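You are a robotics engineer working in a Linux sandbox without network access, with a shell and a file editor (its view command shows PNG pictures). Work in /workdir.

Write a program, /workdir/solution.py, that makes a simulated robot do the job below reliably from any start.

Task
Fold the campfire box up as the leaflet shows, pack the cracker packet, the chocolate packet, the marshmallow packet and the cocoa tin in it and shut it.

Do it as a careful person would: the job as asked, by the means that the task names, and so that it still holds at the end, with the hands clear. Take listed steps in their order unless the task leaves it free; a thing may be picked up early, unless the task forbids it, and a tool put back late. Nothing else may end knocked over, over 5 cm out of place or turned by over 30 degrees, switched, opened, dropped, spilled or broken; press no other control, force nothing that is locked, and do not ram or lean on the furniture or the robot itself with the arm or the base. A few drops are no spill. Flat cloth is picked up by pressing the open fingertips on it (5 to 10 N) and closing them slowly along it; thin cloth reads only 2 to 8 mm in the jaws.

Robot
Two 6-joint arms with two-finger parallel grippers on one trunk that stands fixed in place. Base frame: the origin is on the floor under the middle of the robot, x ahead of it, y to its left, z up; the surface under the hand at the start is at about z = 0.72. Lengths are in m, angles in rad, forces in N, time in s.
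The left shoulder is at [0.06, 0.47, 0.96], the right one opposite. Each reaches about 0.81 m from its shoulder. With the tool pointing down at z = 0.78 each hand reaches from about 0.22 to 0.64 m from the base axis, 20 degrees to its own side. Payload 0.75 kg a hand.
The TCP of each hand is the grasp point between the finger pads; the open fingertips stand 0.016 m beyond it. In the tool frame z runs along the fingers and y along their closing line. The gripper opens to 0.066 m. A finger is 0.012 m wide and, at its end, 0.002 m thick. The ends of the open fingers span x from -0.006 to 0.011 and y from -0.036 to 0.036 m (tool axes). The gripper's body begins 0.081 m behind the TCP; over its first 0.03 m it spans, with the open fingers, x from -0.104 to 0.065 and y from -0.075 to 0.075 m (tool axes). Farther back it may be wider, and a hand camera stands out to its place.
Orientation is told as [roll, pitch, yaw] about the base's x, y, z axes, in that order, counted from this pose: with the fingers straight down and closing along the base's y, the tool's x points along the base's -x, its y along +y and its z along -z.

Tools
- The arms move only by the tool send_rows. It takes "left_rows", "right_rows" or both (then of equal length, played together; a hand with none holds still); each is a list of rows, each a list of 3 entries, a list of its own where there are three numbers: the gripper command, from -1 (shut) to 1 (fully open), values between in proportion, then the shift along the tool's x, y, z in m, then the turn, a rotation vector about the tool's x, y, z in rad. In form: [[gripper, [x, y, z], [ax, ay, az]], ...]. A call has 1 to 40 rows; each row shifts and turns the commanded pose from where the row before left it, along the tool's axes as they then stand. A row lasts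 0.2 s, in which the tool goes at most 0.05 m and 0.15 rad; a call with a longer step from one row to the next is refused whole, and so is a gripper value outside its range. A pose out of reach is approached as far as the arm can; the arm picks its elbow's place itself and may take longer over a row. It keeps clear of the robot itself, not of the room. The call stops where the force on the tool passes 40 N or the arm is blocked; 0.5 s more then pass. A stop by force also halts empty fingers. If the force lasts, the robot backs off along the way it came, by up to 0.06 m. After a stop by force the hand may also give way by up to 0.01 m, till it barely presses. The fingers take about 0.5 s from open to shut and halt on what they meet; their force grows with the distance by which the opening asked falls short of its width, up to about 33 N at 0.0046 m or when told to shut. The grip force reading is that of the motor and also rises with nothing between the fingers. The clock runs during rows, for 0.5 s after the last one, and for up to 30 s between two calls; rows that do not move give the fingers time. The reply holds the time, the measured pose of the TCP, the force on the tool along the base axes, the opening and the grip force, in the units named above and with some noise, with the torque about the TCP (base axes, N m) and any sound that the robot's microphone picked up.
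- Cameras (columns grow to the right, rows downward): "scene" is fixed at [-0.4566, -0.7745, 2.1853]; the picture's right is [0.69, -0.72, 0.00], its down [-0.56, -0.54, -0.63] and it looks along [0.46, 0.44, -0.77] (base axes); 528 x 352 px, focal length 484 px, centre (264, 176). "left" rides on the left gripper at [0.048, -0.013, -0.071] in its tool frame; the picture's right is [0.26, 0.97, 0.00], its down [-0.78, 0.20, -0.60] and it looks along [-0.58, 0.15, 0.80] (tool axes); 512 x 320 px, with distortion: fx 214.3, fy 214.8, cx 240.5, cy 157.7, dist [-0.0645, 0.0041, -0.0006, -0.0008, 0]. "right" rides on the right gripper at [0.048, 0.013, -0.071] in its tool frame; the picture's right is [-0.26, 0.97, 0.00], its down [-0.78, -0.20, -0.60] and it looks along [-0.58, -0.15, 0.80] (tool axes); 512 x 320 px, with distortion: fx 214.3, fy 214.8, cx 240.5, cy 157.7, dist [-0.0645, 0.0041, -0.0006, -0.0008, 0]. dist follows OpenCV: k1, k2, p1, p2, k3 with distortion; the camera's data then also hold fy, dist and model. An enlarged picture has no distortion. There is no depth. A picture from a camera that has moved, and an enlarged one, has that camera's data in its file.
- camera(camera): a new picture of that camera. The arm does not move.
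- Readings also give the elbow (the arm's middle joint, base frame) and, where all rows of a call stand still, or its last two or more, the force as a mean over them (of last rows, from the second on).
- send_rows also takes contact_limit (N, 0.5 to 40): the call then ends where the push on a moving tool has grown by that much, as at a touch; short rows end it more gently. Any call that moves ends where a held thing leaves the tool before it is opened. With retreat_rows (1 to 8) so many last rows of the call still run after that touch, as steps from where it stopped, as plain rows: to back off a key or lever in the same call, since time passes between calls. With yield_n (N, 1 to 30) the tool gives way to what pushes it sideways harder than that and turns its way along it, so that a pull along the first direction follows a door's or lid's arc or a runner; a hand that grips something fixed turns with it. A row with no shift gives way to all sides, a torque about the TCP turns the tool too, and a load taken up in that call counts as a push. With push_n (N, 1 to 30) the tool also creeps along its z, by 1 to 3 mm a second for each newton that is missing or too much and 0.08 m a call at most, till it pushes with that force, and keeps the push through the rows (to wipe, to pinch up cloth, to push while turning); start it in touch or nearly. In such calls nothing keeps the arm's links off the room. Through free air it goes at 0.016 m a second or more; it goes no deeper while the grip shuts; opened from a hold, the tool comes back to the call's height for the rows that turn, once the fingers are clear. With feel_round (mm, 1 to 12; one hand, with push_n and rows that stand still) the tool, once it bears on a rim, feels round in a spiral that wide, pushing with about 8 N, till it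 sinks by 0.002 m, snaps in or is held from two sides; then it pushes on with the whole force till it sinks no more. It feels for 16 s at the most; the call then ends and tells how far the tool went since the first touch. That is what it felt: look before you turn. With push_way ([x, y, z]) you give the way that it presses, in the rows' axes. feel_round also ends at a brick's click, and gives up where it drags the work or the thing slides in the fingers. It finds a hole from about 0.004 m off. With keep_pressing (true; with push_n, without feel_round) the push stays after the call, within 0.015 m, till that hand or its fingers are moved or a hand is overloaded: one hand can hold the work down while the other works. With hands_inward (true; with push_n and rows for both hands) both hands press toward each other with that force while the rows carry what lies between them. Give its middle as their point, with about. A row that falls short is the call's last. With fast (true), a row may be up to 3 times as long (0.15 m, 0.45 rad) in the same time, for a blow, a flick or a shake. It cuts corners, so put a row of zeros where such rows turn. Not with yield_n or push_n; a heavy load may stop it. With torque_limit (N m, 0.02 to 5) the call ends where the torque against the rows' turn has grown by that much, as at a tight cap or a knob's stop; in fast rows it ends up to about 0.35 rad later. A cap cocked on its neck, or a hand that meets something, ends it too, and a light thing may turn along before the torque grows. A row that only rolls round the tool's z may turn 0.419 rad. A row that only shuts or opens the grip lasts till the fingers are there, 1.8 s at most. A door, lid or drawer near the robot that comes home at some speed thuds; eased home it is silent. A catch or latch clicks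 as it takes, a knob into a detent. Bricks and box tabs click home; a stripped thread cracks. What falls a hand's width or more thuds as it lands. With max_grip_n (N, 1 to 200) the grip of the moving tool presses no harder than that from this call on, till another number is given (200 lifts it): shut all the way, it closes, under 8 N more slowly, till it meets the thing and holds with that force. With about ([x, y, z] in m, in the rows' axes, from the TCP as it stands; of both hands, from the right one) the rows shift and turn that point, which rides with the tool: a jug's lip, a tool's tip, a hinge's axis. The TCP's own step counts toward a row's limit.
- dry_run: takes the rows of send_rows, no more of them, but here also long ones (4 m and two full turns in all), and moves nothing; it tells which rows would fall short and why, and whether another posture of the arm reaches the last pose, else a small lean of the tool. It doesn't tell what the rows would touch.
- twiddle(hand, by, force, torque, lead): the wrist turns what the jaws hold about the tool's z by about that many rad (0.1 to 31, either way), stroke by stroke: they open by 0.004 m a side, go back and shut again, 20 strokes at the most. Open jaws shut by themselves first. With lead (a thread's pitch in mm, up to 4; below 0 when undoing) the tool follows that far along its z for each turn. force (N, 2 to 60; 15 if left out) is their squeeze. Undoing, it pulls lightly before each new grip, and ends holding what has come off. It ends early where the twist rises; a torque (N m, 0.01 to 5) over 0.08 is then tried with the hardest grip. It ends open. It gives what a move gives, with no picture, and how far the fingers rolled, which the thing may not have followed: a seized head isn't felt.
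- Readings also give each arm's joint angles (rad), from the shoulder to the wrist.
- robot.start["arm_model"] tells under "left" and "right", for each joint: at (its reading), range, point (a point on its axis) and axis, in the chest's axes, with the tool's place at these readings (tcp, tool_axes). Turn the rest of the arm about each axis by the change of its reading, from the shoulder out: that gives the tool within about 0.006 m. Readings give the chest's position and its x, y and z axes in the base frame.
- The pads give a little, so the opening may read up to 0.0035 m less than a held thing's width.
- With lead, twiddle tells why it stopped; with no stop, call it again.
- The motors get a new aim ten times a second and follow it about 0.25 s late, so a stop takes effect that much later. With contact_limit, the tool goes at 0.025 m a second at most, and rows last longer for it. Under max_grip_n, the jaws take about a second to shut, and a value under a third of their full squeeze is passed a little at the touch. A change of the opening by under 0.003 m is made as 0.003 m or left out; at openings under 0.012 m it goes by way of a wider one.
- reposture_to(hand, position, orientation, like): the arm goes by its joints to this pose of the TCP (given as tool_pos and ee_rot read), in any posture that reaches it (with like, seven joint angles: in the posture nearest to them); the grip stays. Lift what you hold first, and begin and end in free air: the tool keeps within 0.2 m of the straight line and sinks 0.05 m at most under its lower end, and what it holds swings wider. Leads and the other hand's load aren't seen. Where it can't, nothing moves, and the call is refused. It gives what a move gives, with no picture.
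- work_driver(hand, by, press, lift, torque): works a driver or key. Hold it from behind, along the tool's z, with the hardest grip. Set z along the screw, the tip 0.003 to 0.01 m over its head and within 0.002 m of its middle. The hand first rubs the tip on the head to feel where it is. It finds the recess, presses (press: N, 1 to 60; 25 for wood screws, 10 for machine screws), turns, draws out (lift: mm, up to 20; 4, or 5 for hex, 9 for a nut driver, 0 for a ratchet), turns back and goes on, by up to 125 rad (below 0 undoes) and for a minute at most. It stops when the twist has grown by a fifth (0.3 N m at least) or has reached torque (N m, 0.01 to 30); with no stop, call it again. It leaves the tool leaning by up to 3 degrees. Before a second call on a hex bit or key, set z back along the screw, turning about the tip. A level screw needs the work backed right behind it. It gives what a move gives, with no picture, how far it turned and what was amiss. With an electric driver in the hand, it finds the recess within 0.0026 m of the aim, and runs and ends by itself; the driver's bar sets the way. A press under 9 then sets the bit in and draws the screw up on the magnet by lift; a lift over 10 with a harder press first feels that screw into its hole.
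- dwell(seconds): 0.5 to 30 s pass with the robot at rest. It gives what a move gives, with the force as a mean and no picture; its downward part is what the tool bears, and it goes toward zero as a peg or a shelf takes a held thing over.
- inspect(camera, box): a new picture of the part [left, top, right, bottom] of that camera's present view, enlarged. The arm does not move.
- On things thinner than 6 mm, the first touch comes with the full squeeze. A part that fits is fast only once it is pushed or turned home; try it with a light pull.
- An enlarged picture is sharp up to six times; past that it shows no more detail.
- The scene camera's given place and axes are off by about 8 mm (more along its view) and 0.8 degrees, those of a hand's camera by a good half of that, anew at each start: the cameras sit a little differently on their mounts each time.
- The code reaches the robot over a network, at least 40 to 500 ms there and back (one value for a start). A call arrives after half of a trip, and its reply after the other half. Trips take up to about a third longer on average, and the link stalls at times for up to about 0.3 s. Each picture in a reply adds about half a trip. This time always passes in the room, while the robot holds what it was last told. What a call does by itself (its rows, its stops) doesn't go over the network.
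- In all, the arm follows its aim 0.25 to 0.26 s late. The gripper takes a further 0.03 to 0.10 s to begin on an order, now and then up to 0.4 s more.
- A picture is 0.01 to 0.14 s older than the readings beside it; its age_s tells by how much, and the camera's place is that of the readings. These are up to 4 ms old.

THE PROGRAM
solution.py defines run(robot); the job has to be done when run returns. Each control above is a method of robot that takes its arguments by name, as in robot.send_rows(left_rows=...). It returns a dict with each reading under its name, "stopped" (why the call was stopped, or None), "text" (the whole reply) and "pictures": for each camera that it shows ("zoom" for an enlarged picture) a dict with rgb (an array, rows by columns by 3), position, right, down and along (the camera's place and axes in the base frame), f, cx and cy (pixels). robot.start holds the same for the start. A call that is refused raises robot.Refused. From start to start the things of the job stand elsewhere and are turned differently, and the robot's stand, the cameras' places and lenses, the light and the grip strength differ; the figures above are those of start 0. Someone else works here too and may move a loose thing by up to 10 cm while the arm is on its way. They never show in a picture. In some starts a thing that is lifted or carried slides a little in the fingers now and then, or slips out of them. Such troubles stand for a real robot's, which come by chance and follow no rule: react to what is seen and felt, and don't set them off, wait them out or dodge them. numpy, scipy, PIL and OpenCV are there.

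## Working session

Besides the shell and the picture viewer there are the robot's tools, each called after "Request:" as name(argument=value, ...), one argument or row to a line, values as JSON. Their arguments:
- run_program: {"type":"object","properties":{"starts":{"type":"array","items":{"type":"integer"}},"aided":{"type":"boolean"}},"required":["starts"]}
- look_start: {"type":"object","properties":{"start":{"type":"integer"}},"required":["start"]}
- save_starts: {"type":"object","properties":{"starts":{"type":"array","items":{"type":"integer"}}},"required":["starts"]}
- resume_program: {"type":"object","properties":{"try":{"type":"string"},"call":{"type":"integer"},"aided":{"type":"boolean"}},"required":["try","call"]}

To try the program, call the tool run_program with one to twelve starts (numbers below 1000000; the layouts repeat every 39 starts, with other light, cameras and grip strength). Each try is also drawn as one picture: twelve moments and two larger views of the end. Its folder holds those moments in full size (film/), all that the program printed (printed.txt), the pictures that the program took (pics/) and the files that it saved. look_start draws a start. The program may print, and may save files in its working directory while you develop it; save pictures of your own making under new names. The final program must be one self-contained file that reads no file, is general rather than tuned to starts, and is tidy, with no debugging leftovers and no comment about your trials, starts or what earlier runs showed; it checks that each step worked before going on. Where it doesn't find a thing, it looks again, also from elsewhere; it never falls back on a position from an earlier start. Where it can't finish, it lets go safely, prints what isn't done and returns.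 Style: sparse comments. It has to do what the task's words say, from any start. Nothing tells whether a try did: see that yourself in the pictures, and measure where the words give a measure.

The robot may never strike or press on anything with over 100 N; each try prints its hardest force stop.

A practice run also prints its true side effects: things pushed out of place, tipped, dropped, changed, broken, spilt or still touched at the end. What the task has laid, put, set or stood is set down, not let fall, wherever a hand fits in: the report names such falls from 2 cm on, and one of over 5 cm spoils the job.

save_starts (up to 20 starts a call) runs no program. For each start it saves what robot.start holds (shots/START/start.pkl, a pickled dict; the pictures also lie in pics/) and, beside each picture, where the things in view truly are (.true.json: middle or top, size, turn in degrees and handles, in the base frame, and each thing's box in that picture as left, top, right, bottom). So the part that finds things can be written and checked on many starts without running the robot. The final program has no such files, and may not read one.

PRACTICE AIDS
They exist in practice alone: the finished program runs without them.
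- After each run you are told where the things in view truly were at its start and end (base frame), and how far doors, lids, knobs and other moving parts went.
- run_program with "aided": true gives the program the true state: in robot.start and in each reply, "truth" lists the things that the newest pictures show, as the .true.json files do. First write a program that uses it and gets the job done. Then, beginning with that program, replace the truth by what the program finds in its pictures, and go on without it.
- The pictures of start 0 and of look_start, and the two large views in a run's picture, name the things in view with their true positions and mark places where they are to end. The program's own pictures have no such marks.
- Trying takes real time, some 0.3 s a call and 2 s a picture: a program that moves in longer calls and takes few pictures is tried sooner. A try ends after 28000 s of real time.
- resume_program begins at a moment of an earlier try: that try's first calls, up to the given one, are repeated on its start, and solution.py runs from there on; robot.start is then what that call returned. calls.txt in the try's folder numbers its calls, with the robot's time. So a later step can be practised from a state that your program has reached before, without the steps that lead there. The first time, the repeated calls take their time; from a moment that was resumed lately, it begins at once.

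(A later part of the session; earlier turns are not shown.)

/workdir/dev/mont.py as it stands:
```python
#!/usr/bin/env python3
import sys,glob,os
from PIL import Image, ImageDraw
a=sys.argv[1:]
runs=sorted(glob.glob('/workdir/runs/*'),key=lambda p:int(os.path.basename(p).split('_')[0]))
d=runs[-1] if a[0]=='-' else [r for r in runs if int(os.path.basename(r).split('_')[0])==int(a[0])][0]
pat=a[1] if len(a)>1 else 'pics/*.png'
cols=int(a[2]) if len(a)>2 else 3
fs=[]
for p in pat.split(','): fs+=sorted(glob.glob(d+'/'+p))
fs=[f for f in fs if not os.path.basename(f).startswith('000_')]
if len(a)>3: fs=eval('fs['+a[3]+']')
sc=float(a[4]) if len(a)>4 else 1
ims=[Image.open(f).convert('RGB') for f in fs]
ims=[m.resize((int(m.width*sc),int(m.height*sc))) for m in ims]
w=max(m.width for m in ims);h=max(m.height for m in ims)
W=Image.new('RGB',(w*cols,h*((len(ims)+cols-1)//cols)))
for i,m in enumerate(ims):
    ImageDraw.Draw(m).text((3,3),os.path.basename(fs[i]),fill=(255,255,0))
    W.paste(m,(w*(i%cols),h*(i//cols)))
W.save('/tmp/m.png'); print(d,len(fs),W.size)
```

View /tmp/m.png

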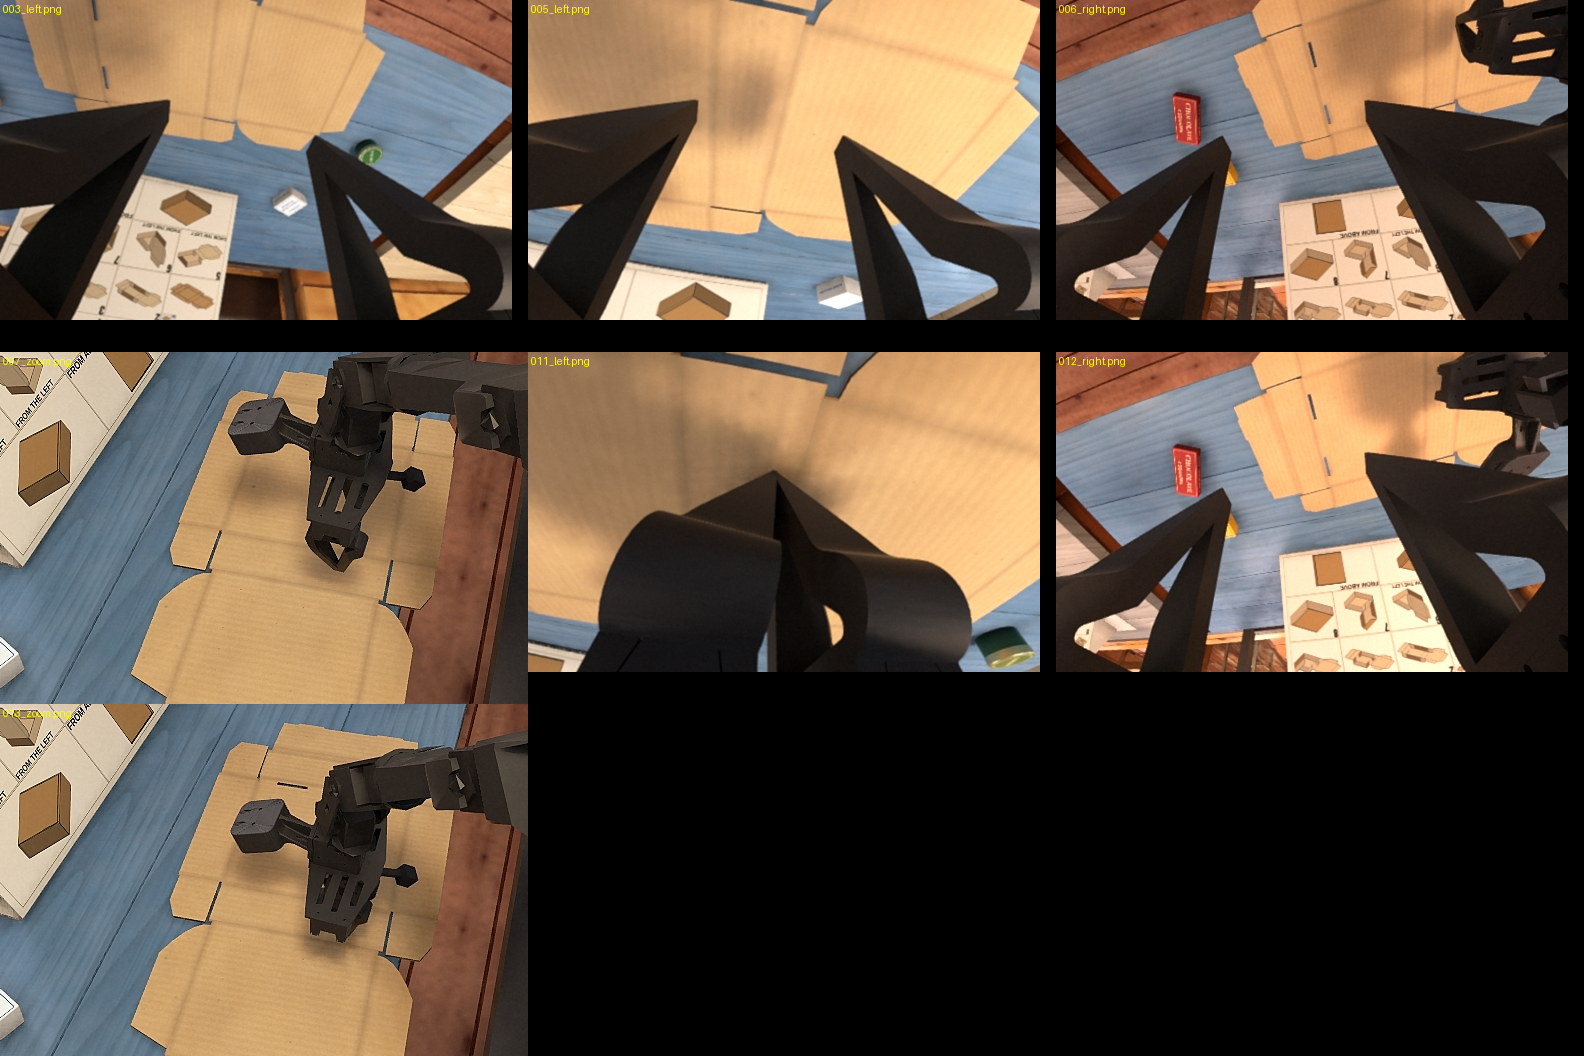

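```bash
cd /workdir
cat > /tmp/rect.py <<'E'
import pickle,numpy as np,cv2,sys
def rect(p,z=0.72,res=0.003):
    xs=np.arange(0.95,0.05,-res); ys=np.arange(0.7,-0.7,-res)
    X,Y=np.meshgrid(xs,ys,indexing='ij')
    P=np.stack([X,Y,np.full_like(X,z)],-1)-p['position']
    d=P@p['along']
    u=P@p['right']/d*p['f']+p['cx']; v=P@p['down']/d*p['f']+p['cy']
    im=cv2.remap(p['rgb'],u.astype('f4'),v.astype('f4'),cv2.INTER_LINEAR)
    for x in np.arange(0.1,0.95,0.1):
        r=int((0.95-x)/res); cv2.line(im,(0,r),(8,r),(255,255,0),1); cv2.putText(im,'%.1f'%x,(9,r+4),0,0.35,(255,255,0))
    c=int(0.7/res); cv2.line(im,(c,0),(c,im.shape[0]),(255,255,0),1)
    return im
a=int(sys.argv[1])
ims=[]
for s in range(a,a+20):
    st=pickle.load(open(f'shots/{s%39}/start.pkl','rb'))
    im=rect(st['pictures']['scene']); cv2.putText(im,str(s),(40,20),0,0.7,(255,255,255),2); ims.append(im)
W=np.vstack([np.hstack(ims[i*4:i*4+4]) for i in range(5)])
cv2.imwrite('/tmp/m.png',W[...,::-1])
E
python3 /tmp/rect.py 0
```

```text
(no output)
```

View /tmp/m.png

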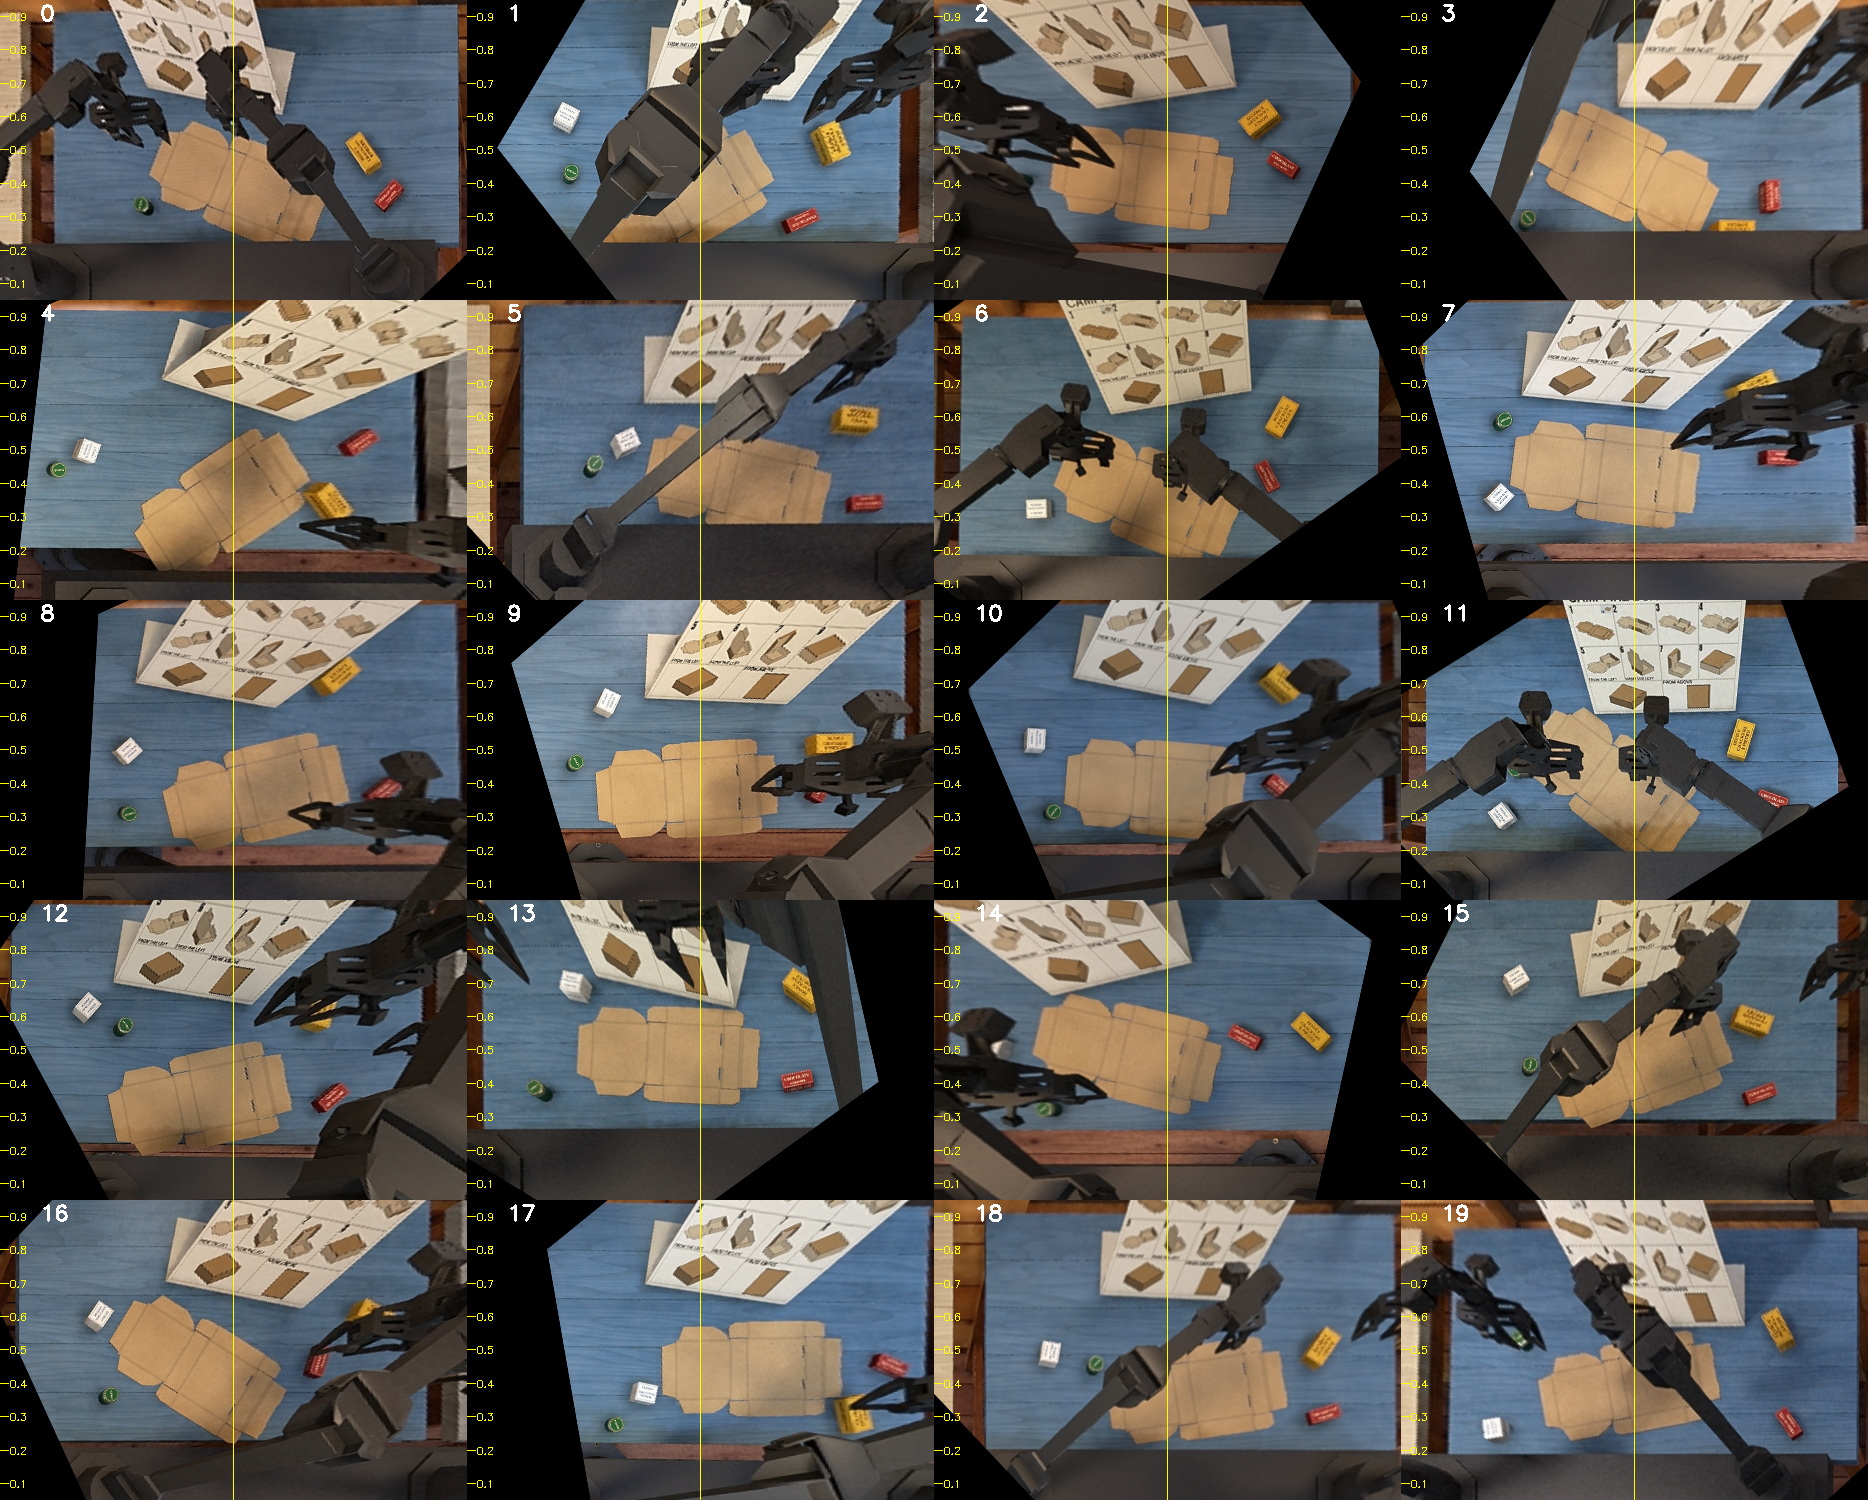

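```bash
cd /workdir; cat > dev/lib0.py <<'E'
import numpy as np
from scipy.spatial.transform import Rotation as Rot
R0=np.diag([-1.,1,-1])
HANDS=('left','right')
def rv(v): return Rot.from_rotvec(v).as_matrix()
def lg(R): return Rot.from_matrix(R).as_rotvec()
def rz(a): return rv([0,0,a])
def from_rpy(e): return Rot.from_euler('xyz',e).as_matrix()@R0
def to_rpy(R): return Rot.from_matrix(R@R0).as_euler('xyz')
def unit(v): v=np.asarray(v,float); return v/np.linalg.norm(v)
def frame(z,y=None,x=None):
    z=unit(z)
    if y is not None:
        y=unit(np.asarray(y,float)-z*(z@y)); x=np.cross(y,z)
    else:
        x=unit(np.asarray(x,float)-z*(z@x)); y=np.cross(z,x)
    return np.stack([x,y,z],1)
TIP=np.array([0.0,0,0.016])
class Rig:
    def __init__(s,robot):
        s.robot=robot; s.r=robot.start
        s.cmd={h:s.pose(h) for h in HANDS}
        s.grip={h:1. for h in HANDS}
    def pose(s,h): return np.array(s.r[h+'_tool_pos']),from_rpy(s.r[h+'_ee_rot'])
    def force(s,h): return np.array(s.r[h+'_ft_force'])
    def repost(s,h,p,R,**k):
        s.r=s.robot.reposture_to(hand=h,position=[float(v) for v in p],orientation=[float(v) for v in to_rpy(R)],**k)
        s.cmd[h]=(np.array(p,float),R)
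    def play(s,paths,**opt):
        n=max(len(v) for v in paths.values())
        for i in range(0,n,40):
            kw={};tr={}
            for h,w in paths.items():
                w=(w+[w[-1]]*n)[i:min(n,i+40)]
                p,R=s.cmd[h];rows=[];tr[h]=[(p,R,s.grip[h])]+w
                for q,Q,g in w:
                    rows.append([float(g),(R.T@(q-p)).tolist(),lg(R.T@Q).tolist()]);p,R=q,Q
                kw[h+'_rows']=rows; s.cmd[h]=(p,R); s.grip[h]=w[-1][2]
            s.r=s.robot.send_rows(**kw,**opt)
            if s.r['stopped']:
                print('STOP',s.r['stopped'])
                import re
                m=re.search(r'row (\d+)',s.r['stopped'])
                for h in paths:
                    k=int(m.group(1)) if m else len(tr[h])-1
                    a,b=tr[h][k-1],tr[h][k]; d=b[0]-a[0]; p=s.pose(h)[0]
                    t=(p-a[0])@d/(d@d) if d@d>1e-12 else 1
                    s.cmd[h]=(a[0]+t*d,a[1]@rv(np.clip(t,0,1)*lg(a[1].T@b[1])))
                return False
        return True
    def line(s,h,pts,v=0.03,w=0.12,start=None):
        p,R=start or s.cmd[h]; g=s.grip[h]; out=[]
        for t in pts:
            q=np.array(t[0],float) if t[0] is not None else p; Q=t[1] if len(t)>1 and t[1] is not None else R
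            if len(t)>2: g=t[2]
            a=lg(R.T@Q); n=int(max(1,np.ceil(np.linalg.norm(q-p)/v),np.ceil(np.linalg.norm(a)/w)))
            out+=[(p+(q-p)*k/n,R@rv(a*k/n),g) for k in range(1,n+1)]; p,R=q,Q
        return out
    def go(s,v=0.03,w=0.12,opt={},**pts):
        return s.play({h:s.line(h,p,v,w) for h,p in pts.items()},**opt)
    def angles(s):
        return ' '.join(f"{''.join(w[0] for w in t['name'].split()[2:])}{'' if t['name'].split()[-1] not in('flap',) else 'p'}={t['now']:.0f}" for t in s.r.get('truth',[]) if 'now' in t)
    def truth(s): return {t['name'].replace('campfire ',''):t for t in s.r.get('truth',[])}
    def show(s,tag='',hs=HANDS):
        f=lambda v,k=1000:np.round(np.array(v)*k,1).tolist()
        o=f"{s.r['clock']:.0f} {tag}"
        for h in hs:
            p,R=s.pose(h);q,Q=s.cmd[h]
            o+=f" {h[0]} tip{f(p+R@TIP)} e{f(p-q)} er{f(lg(R@Q.T),57.3)} F{s.r[h+'_ft_force']} o{s.r[h+'_opening']*1000:.1f}"
        b=s.truth().get('box')
        print(o,s.angles(),(b['centre'],b['yaw'],b['tilt']) if b else '')
    def zoom(s,P,size=0.2,cam='scene'):
        c=s.robot.start['pictures']['scene'] if 'scene' in s.robot.start.get('pictures',{}) else s.scene
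        d=np.array(P)-c['position'];z=d@c['along'];u=d@c['right']/z*c['f']+c['cx'];v=d@c['down']/z*c['f']+c['cy'];r=size/2/z*c['f']
        return s.robot.inspect(camera='scene',box=[int(max(0,u-1.5*r)),int(max(0,v-r)),int(min(528,u+1.5*r)),int(min(352,v+r))])['pictures']['zoom']
E
cat > solution.py <<'E'
import sys; sys.path.insert(0,'/workdir/dev')
from lib0 import *
def run(robot):
    g=Rig(robot)
    c=robot.start['pictures']['scene']; print(c['position'],c['f'])
    g.repost('left',[0.3,0.4,1.0],R0); g.repost('right',[0.3,-0.4,1.0],R0); g.show()
    g.zoom([0.466,0.07,0.72],0.4)
    for y in (-0.12,0.07,0.26):
      for x in (0.39,0.55): g.zoom([x,y,0.72],0.19)
    P=np.array([0.4,0.2,0.9])
    v=unit(P-c['position']); print(v)
    for name,kw in (('x',dict(x=v)),('y',dict(y=v))):
        z=np.array([0,-0.3,-1.]); z=unit(z-v*(z@v))
        R=frame(z,**kw)
        try:
            g.repost('left',P,R); g.show(name,['left'])
        except robot.Refused as e:
            print(e); R=R@rz(np.pi); g.repost('left',P,R); g.show(name,['left'])
        g.zoom(P-0.08*z,0.26); g.zoom(P-0.03*z,0.12)
        g.go(left=[(None,None,-1)]*4)
        g.zoom(P-0.03*z,0.12)
        g.go(left=[(None,None,1)]*4)
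E
```

```text
(no output)
```

Request:
run_program(
  starts=[13],
  aided=true,
)

```text
start 13: the program ran to its end; ended at 19 s after 21 calls; force stops 0; side effects: none; picture: runs/007_start13/film.png
truly, at the start (base frame, m): campfire box middle [0.466, 0.004, 0.721], turned -3.0 degrees; cracker packet middle [0.642, -0.325, 0.734], turned 53.0 degrees; campfire box inside top [0.466, 0.006, 0.723], turned -3.0 degrees; chocolate packet middle [0.383, -0.306, 0.729], turned -78.0 degrees; marshmallow packet middle [0.656, 0.338, 0.734], turned -101.0 degrees; cocoa tin middle [0.354, 0.445, 0.734], turned -46.0 degrees; campfire box left front ear middle [0.344, -0.102, 0.721], turned to -0.0 degrees (shut 90.0, open 0.0); campfire box inner wall middle [0.457, -0.164, 0.721], turned to -0.0 degrees (shut 90.0, open 0.0); campfire box wall top middle [0.459, -0.136, 0.721], turned to -0.0 degrees (shut 90.0, open 0.0); campfire box front wall middle [0.46, -0.107, 0.721], turned to -0.0 degrees (shut 90.0, open 0.0); campfire box left back ear middle [0.356, 0.122, 0.721], turned to 0.0 degrees (shut 90.0, open 0.0); campfire box left side middle [0.35, 0.01, 0.721], turned to 0.0 degrees (shut 90.0, open 0.0); campfire box left lid wing middle [0.372, 0.231, 0.721], turned to 0.0 degrees (shut 90.0, open 0.0); campfire box right front ear middle [0.577, -0.114, 0.721], turned to -0.0 degrees (shut 90.0, open 0.0); campfire box back wall middle [0.472, 0.116, 0.721], turned to -0.0 degrees (shut 90.0, open 0.0); campfire box lid middle [0.478, 0.222, 0.721], turned to 0.0 degrees (shut 90.0, open 0.0)
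truly, at the end (base frame, m): campfire box middle [0.466, 0.004, 0.721], turned -3.0 degrees; cracker packet middle [0.642, -0.325, 0.734], turned 53.0 degrees; campfire box inside top [0.466, 0.006, 0.723], turned -3.0 degrees; chocolate packet middle [0.383, -0.306, 0.729], turned -78.0 degrees; marshmallow packet middle [0.656, 0.338, 0.734], turned -101.0 degrees; cocoa tin middle [0.354, 0.445, 0.734], turned -46.0 degrees; campfire box left lid wing middle [0.372, 0.231, 0.721], turned to 0.0 degrees (shut 90.0, open 0.0); campfire box lid middle [0.478, 0.222, 0.721], turned to 0.0 degrees (shut 90.0, open 0.0); campfire box left back ear middle [0.356, 0.122, 0.721], turned to 0.0 degrees (shut 90.0, open 0.0); campfire box back wall middle [0.472, 0.116, 0.721], turned to -0.0 degrees (shut 90.0, open 0.0); campfire box lid flap middle [0.484, 0.324, 0.721], turned to 0.0 degrees (shut 90.0, open 0.0); campfire box right lid wing middle [0.585, 0.22, 0.721], turned to 0.0 degrees (shut 90.0, open 0.0); campfire box left side middle [0.35, 0.01, 0.721], turned to 0.0 degrees (shut 90.0, open 0.0); campfire box right back ear middle [0.589, 0.109, 0.721], turned to 0.0 degrees (shut 90.0, open 0.0); campfire box right side middle [0.583, -0.002, 0.721], turned to 0.0 degrees (shut 90.0, open 0.0); campfire box left front ear middle [0.344, -0.102, 0.721], turned to -0.0 degrees (shut 90.0, open 0.0)
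truly, parts that move: campfire box left front ear turns from 90 (shut) to 0 (open) degrees: -0 at the start, -0 to -0 on the way, -0 at the end; campfire box inner wall turns from 90 (shut) to 0 (open) degrees: -0 at the start, -0 to -0 on the way, -0 at the end; campfire box wall top turns from 90 (shut) to 0 (open) degrees: -0 at the start, -0 to -0 on the way, -0 at the end; campfire box front wall turns from 90 (shut) to 0 (open) degrees: -0 at the start, -0 to -0 on the way, -0 at the end; campfire box left back ear turns from 90 (shut) to 0 (open) degrees: 0 at the start, 0 to 0 on the way, 0 at the end; campfire box left side turns from 90 (shut) to 0 (open) degrees: 0 at the start, 0 to 0 on the way, 0 at the end; campfire box left lid wing turns from 90 (shut) to 0 (open) degrees: 0 at the start, 0 to 0 on the way, 0 at the end; campfire box right front ear turns from 90 (shut) to 0 (open) degrees: -0 at the start, -0 to -0 on the way, -0 at the end
[-0.2318 -0.434   1.4752] 483.6
3  l tip[298.3, 399.4, 979.8] e[-1.4, -0.7, -4.2] er[0.2, 1.1, -0.2] F[5.5, -2.0, 1.2] o66.1 r tip[299.6, -398.6, 980.7] e[-0.1, 1.4, -3.3] er[-0.2, 0.9, 0.2] F[5.6, 2.0, 1.9] o66.1 llw=0 lfp=0 l=0 lbe=0 iw=-0 lfe=-0 wt=-0 bw=-0 fw=-0 rlw=0 ([0.466, 0.004, 0.721], -3.0, 0)
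[ 0.59382682  0.59589459 -0.54062866]
8 x l tip[392.4, 195.6, 881.5] e[-3.9, 3.9, -5.3] er[0.5, 0.9, 0.1] F[-5.7, 2.5, 1.1] o66.1 llw=0 l=0 lbe=0 bw=-0 lfp=0 rlw=0 ls=0 rbe=0 rs=0 lfe=-0 ([0.466, 0.004, 0.721], -3.0, 0)
15 y l tip[393.5, 194.8, 881.1] e[-2.8, 3.1, -5.7] er[0.5, 0.6, -0.1] F[-5.2, 1.9, 0.8] o65.8 llw=0 l=0 lbe=0 bw=-0 lfp=0 rlw=0 ls=0 rbe=0 rs=0 lfe=-0 ([0.466, 0.004, 0.721], -3.0, 0)
```

```bash
cd /workdir; dev/mont.py - 'pics/*.png' 3 '7:'
```

```text
/workdir/runs/007_start13 6 (1584, 704)
```

View /tmp/m.png

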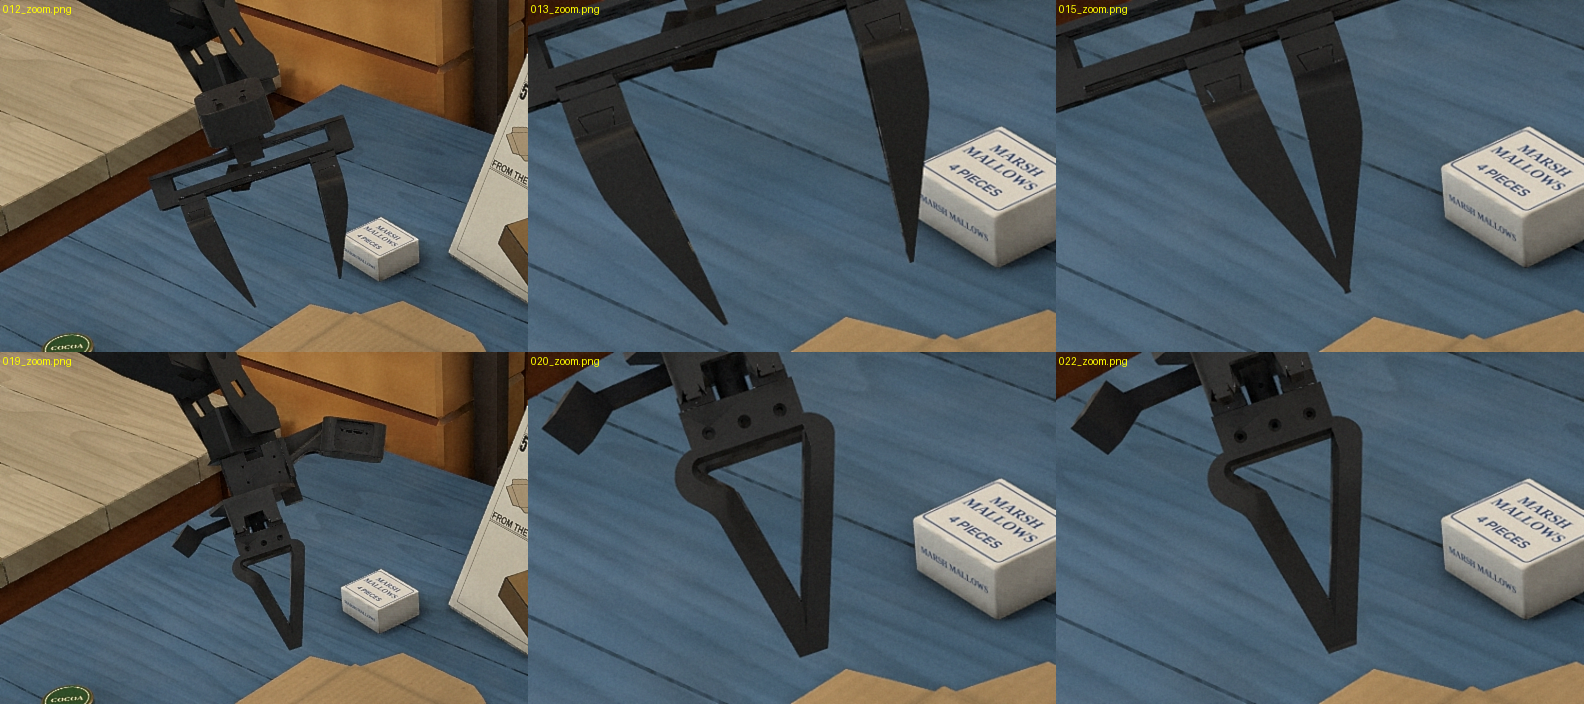

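```bash
cd /workdir; cat > dev/pics.py <<'E'
import json,glob,os,numpy as np,cv2
def rundir(n):
    runs=sorted(glob.glob('/workdir/runs/*'),key=lambda p:int(os.path.basename(p).split('_')[0]))
    return runs[-1] if n=='-' else [r for r in runs if int(os.path.basename(r).split('_')[0])==int(n)][0]
def load(f):
    p=json.load(open(f[:-4]+'.json'))
    for k in('position','right','down','along'): p[k]=np.array(p[k])
    p['rgb']=cv2.imread(f)[...,::-1].copy(); return p
def proj(p,P):
    P=np.asarray(P)-p['position']; d=P@p['along']; x=P@p['right']/d; y=P@p['down']/d
    if 'dist' in p:
        k1,k2,p1,p2,k3=p['dist']; r=x*x+y*y; s=1+k1*r+k2*r*r
        x,y=x*s+2*p1*x*y+p2*(r+2*x*x),y*s+p1*(r+2*y*y)+2*p2*x*y
    return np.stack([x*p['f']+p['cx'],y*p.get('fy',p['f'])+p['cy']],-1)
def plane(p,o,a,b,ra,rb,res):
    A,B=np.meshgrid(np.arange(*ra,res),np.arange(*rb,res))
    uv=proj(p,o+A[...,None]*a+B[...,None]*b).astype('f4')
    return cv2.remap(p['rgb'],uv[...,0],uv[...,1],cv2.INTER_LINEAR)
def grid(im,ra,rb,res,step=0.01,lab=2):
    ov=im.copy()
    for k in range(int(np.ceil(ra[0]/step)),int(ra[1]/step)+1):
        c=int(round((k*step-ra[0])/res)); cv2.line(ov,(c,0),(c,im.shape[0]),(255,255,255),1)
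        if k%lab==0: cv2.putText(im,'%d'%round(k*step*1000),(c-8,10),0,0.35,(255,255,0)); cv2.putText(ov,'%d'%round(k*step*1000),(c-8,10),0,0.35,(255,255,0))
    for k in range(int(np.ceil(rb[0]/step)),int(rb[1]/step)+1):
        c=int(round((k*step-rb[0])/res)); cv2.line(ov,(0,c),(im.shape[1],c),(255,255,255),1)
        if k%lab==0: cv2.putText(im,'%d'%round(k*step*1000),(0,c+4),0,0.35,(255,255,0)); cv2.putText(ov,'%d'%round(k*step*1000),(0,c+4),0,0.35,(255,255,0))
    return cv2.addWeighted(im,0.8,ov,0.2,0)
E
cat > /tmp/a.py <<'E'
import sys; sys.path.insert(0,'/workdir/dev')
from pics import *; from lib0 import *
d=rundir(7); fs=sorted(glob.glob(d+'/pics/*zoom.png'))
P=[load(f) for f in fs]
a=np.radians(-3); ex=np.array([np.cos(a),np.sin(a),0]); ey=np.array([-np.sin(a),np.cos(a),0])
ra,rb,res=(-0.22,0.37),(-0.17,0.17),0.00033
o=np.array([0.466,0.004,0.723])
im=plane(P[0],o,ey,ex,ra,rb,res)
for p in P[1:7]:
    m=plane(p,o,ey,ex,ra,rb,res); k=cv2.erode((m.sum(2)>0).astype('u1'),np.ones((7,7)))>0; im[k]=m[k]
cv2.imwrite('/tmp/blank_raw.png',im[...,::-1])
cv2.imwrite('/tmp/m.png',grid(im,ra,rb,res)[...,::-1])
v=np.array([0.59382682,0.59589459,-0.54062866]);z=np.array([0,-0.3,-1.]); z=unit(z-v*(z@v))
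tip=np.array([392.4,195.6,881.5])/1000
R=frame(z,x=v); ims=[]
ra,rb,res=(-0.12,0.12),(-0.2,0.03),0.0004
ims.append(plane(P[7],tip,R[:,1],R[:,2],ra,rb,res)); m=plane(P[9],tip,R[:,1],R[:,2],ra,rb,res); ims.append(m)
R=frame(z,y=v); ims.append(plane(P[10],tip,R[:,0],R[:,2],ra,rb,res))
cv2.imwrite('/tmp/m2.png',np.hstack([grid(cv2.convertScaleAbs(m,alpha=1.6),ra,rb,res) for m in ims])[...,::-1])
E
python3 /tmp/a.py
```

```text
(no output)
```

View /tmp/m.png

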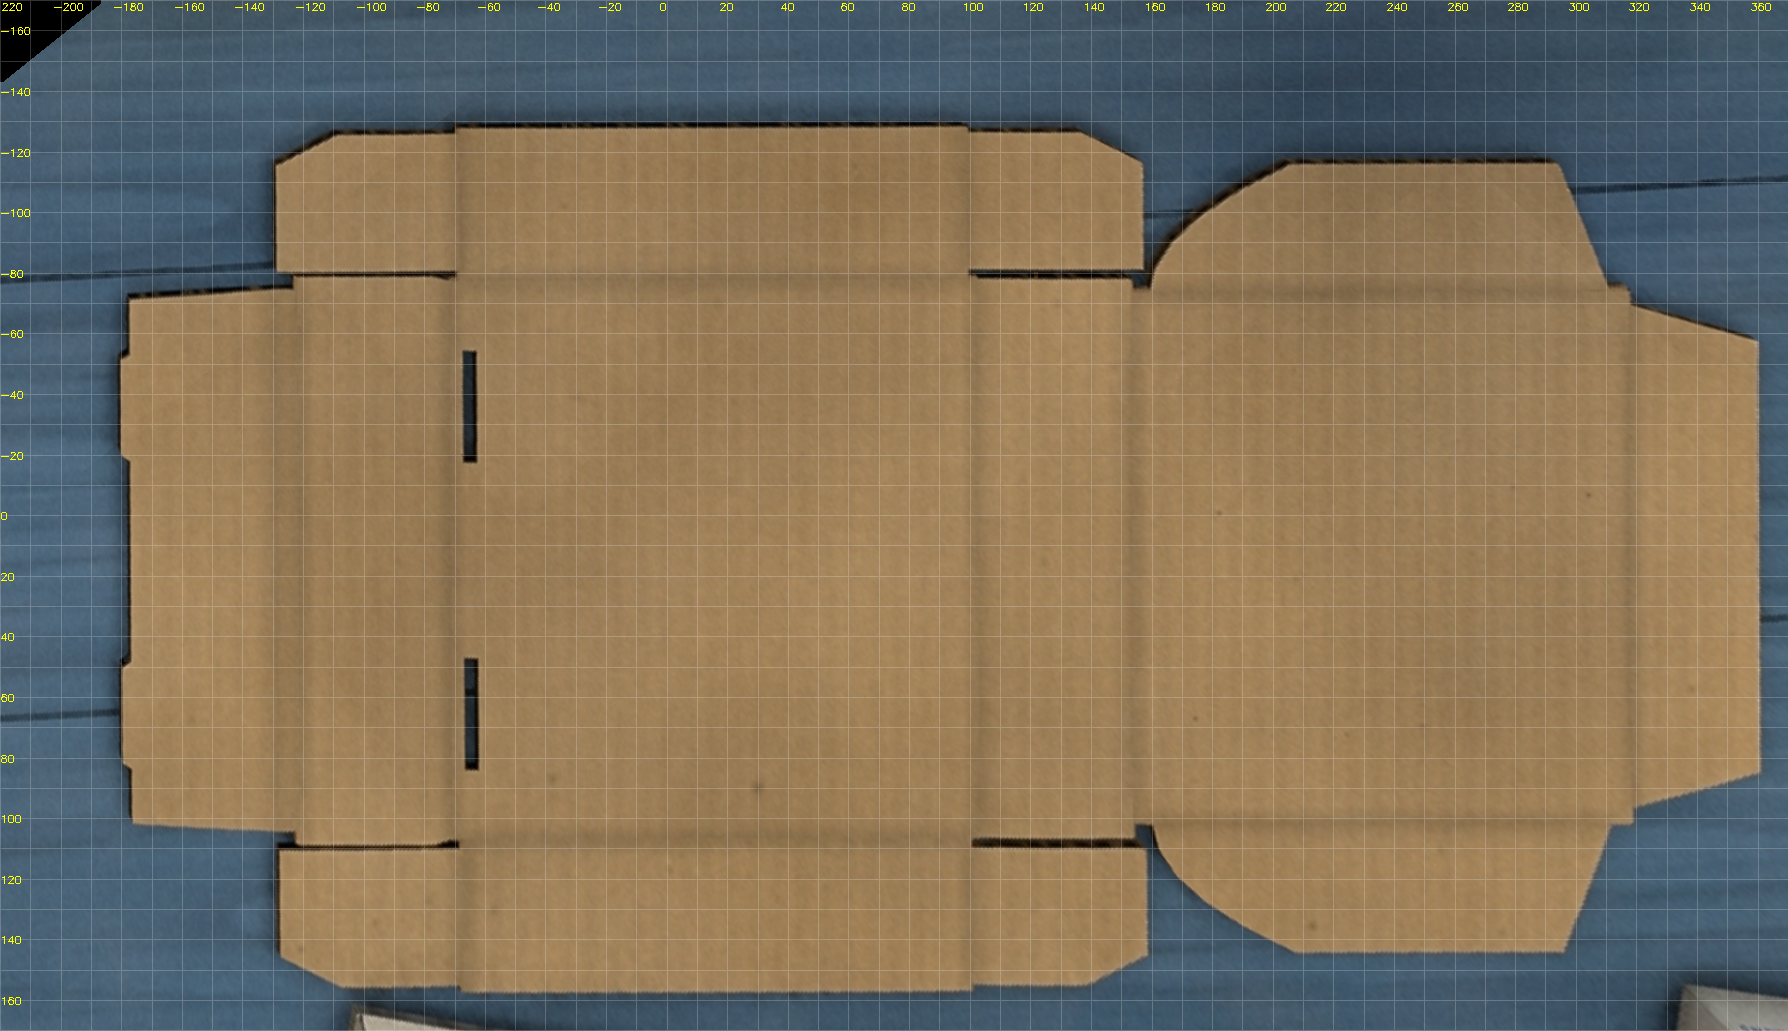

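View /tmp/m2.png

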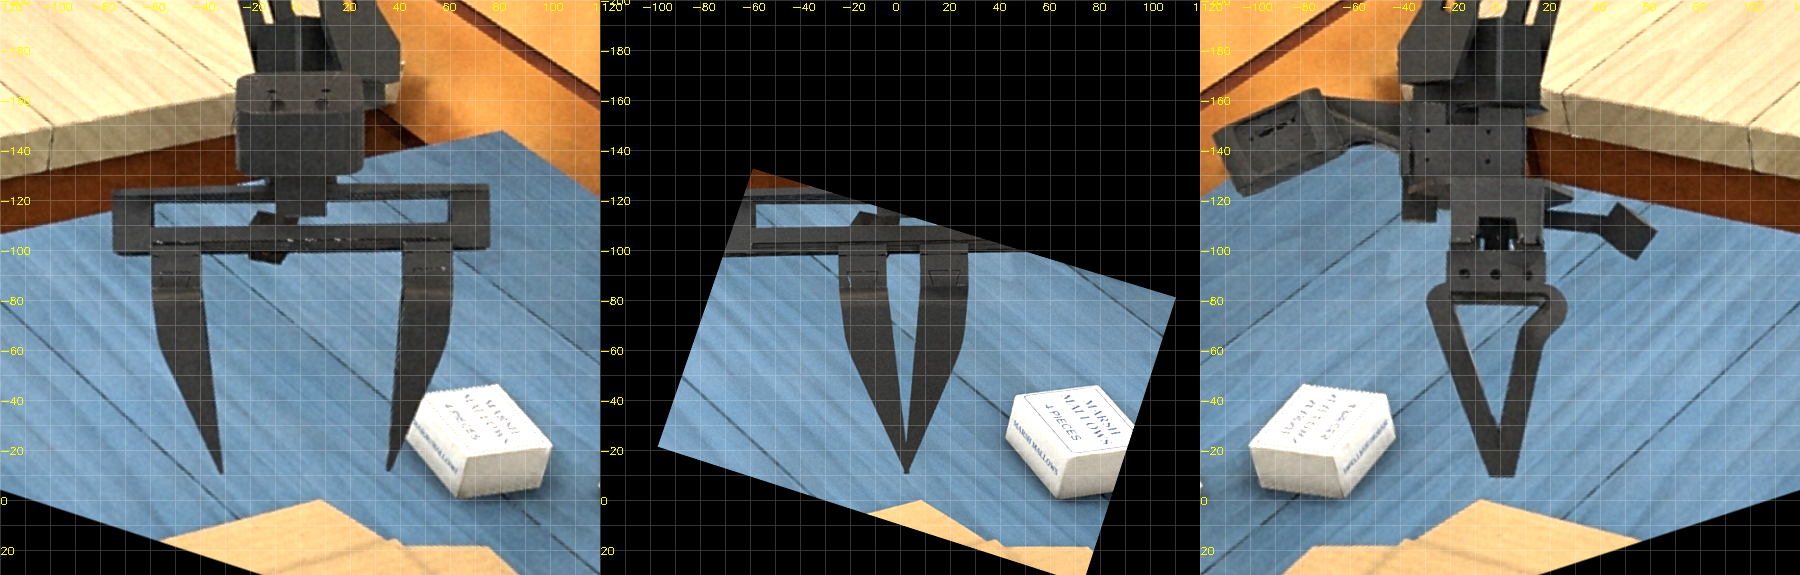

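```bash
cd /workdir
cat > solution.py <<'E'
import sys; sys.path.insert(0,'/workdir/dev')
from lib0 import *
def run(robot):
    g=Rig(robot)
    b=g.truth()['box']; c=np.array([*b['centre'][:2],0.72]); B=rz(np.radians(b['yaw']))
    W=lambda x,y,z:c+B@np.array([x,y,z])/1000
    T=lambda P,R,gr=-1:(P-R@TIP,R,gr)
    Rh=B@frame([0,0.7,-1],x=[0,-1,0])
    Rs=B@frame([0.4,-0.55,-1],y=[1,0,0]); 
    if Rs[1,0]<0: Rs=Rs@rz(np.pi)
    g.go(left=[(None,None,-1)]*3,right=[(None,None,-1)]*3)
    g.repost('right',*T(W(0,-50,100),Rh)[:2]); g.repost('left',*T(W(-160,20,120),Rs)[:2]); g.show('above')
    g.go(right=[T(W(0,-50,-12),Rh)],left=[T(W(-160,20,20),Rs)],v=0.02); g.show('hold')
    g.go(left=[T(W(-160,20,-2),Rs)],v=0.005); g.show('down',['left'])
    g.zoom(W(-100,0,20),0.3)
    robot.camera(camera='left')
    for x in (-150,-142,-136,-130,-125):
        g.go(left=[T(W(x,20,-2),Rs)],v=0.005); g.show('slide',['left'])
    robot.camera(camera='left')
    for a in (10,20,30,45,60,75,90):
        r=np.radians(a)
        g.go(left=[T(W(-91.5-36*np.cos(r),20,2+40*np.sin(r)),Rs)],v=0.005); g.show(f'arc{a}',['left'])
    g.zoom(W(-100,0,20),0.3)
    g.go(left=[T(W(-150,20,40),Rs)],v=0.005); g.show('rel',['left'])
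    g.r=robot.dwell(seconds=3); g.show('dw',['left'])
    for x,z in ((-70,35),(-55,30),(-45,20)):
        g.go(left=[T(W(-130,20,30),Rs),T(W(x,20,z),Rs)],v=0.008); g.show('push',['left'])
        g.zoom(W(-100,0,20),0.3)
        g.go(left=[T(W(-100,20,35),Rs),T(W(-150,20,30),Rs)],v=0.008); g.show('rel',['left'])
        g.r=robot.dwell(seconds=3); g.show('dw',['left'])
    g.r=robot.dwell(seconds=30); g.show('dw',['left'])
E
```

```text
(no output)
```

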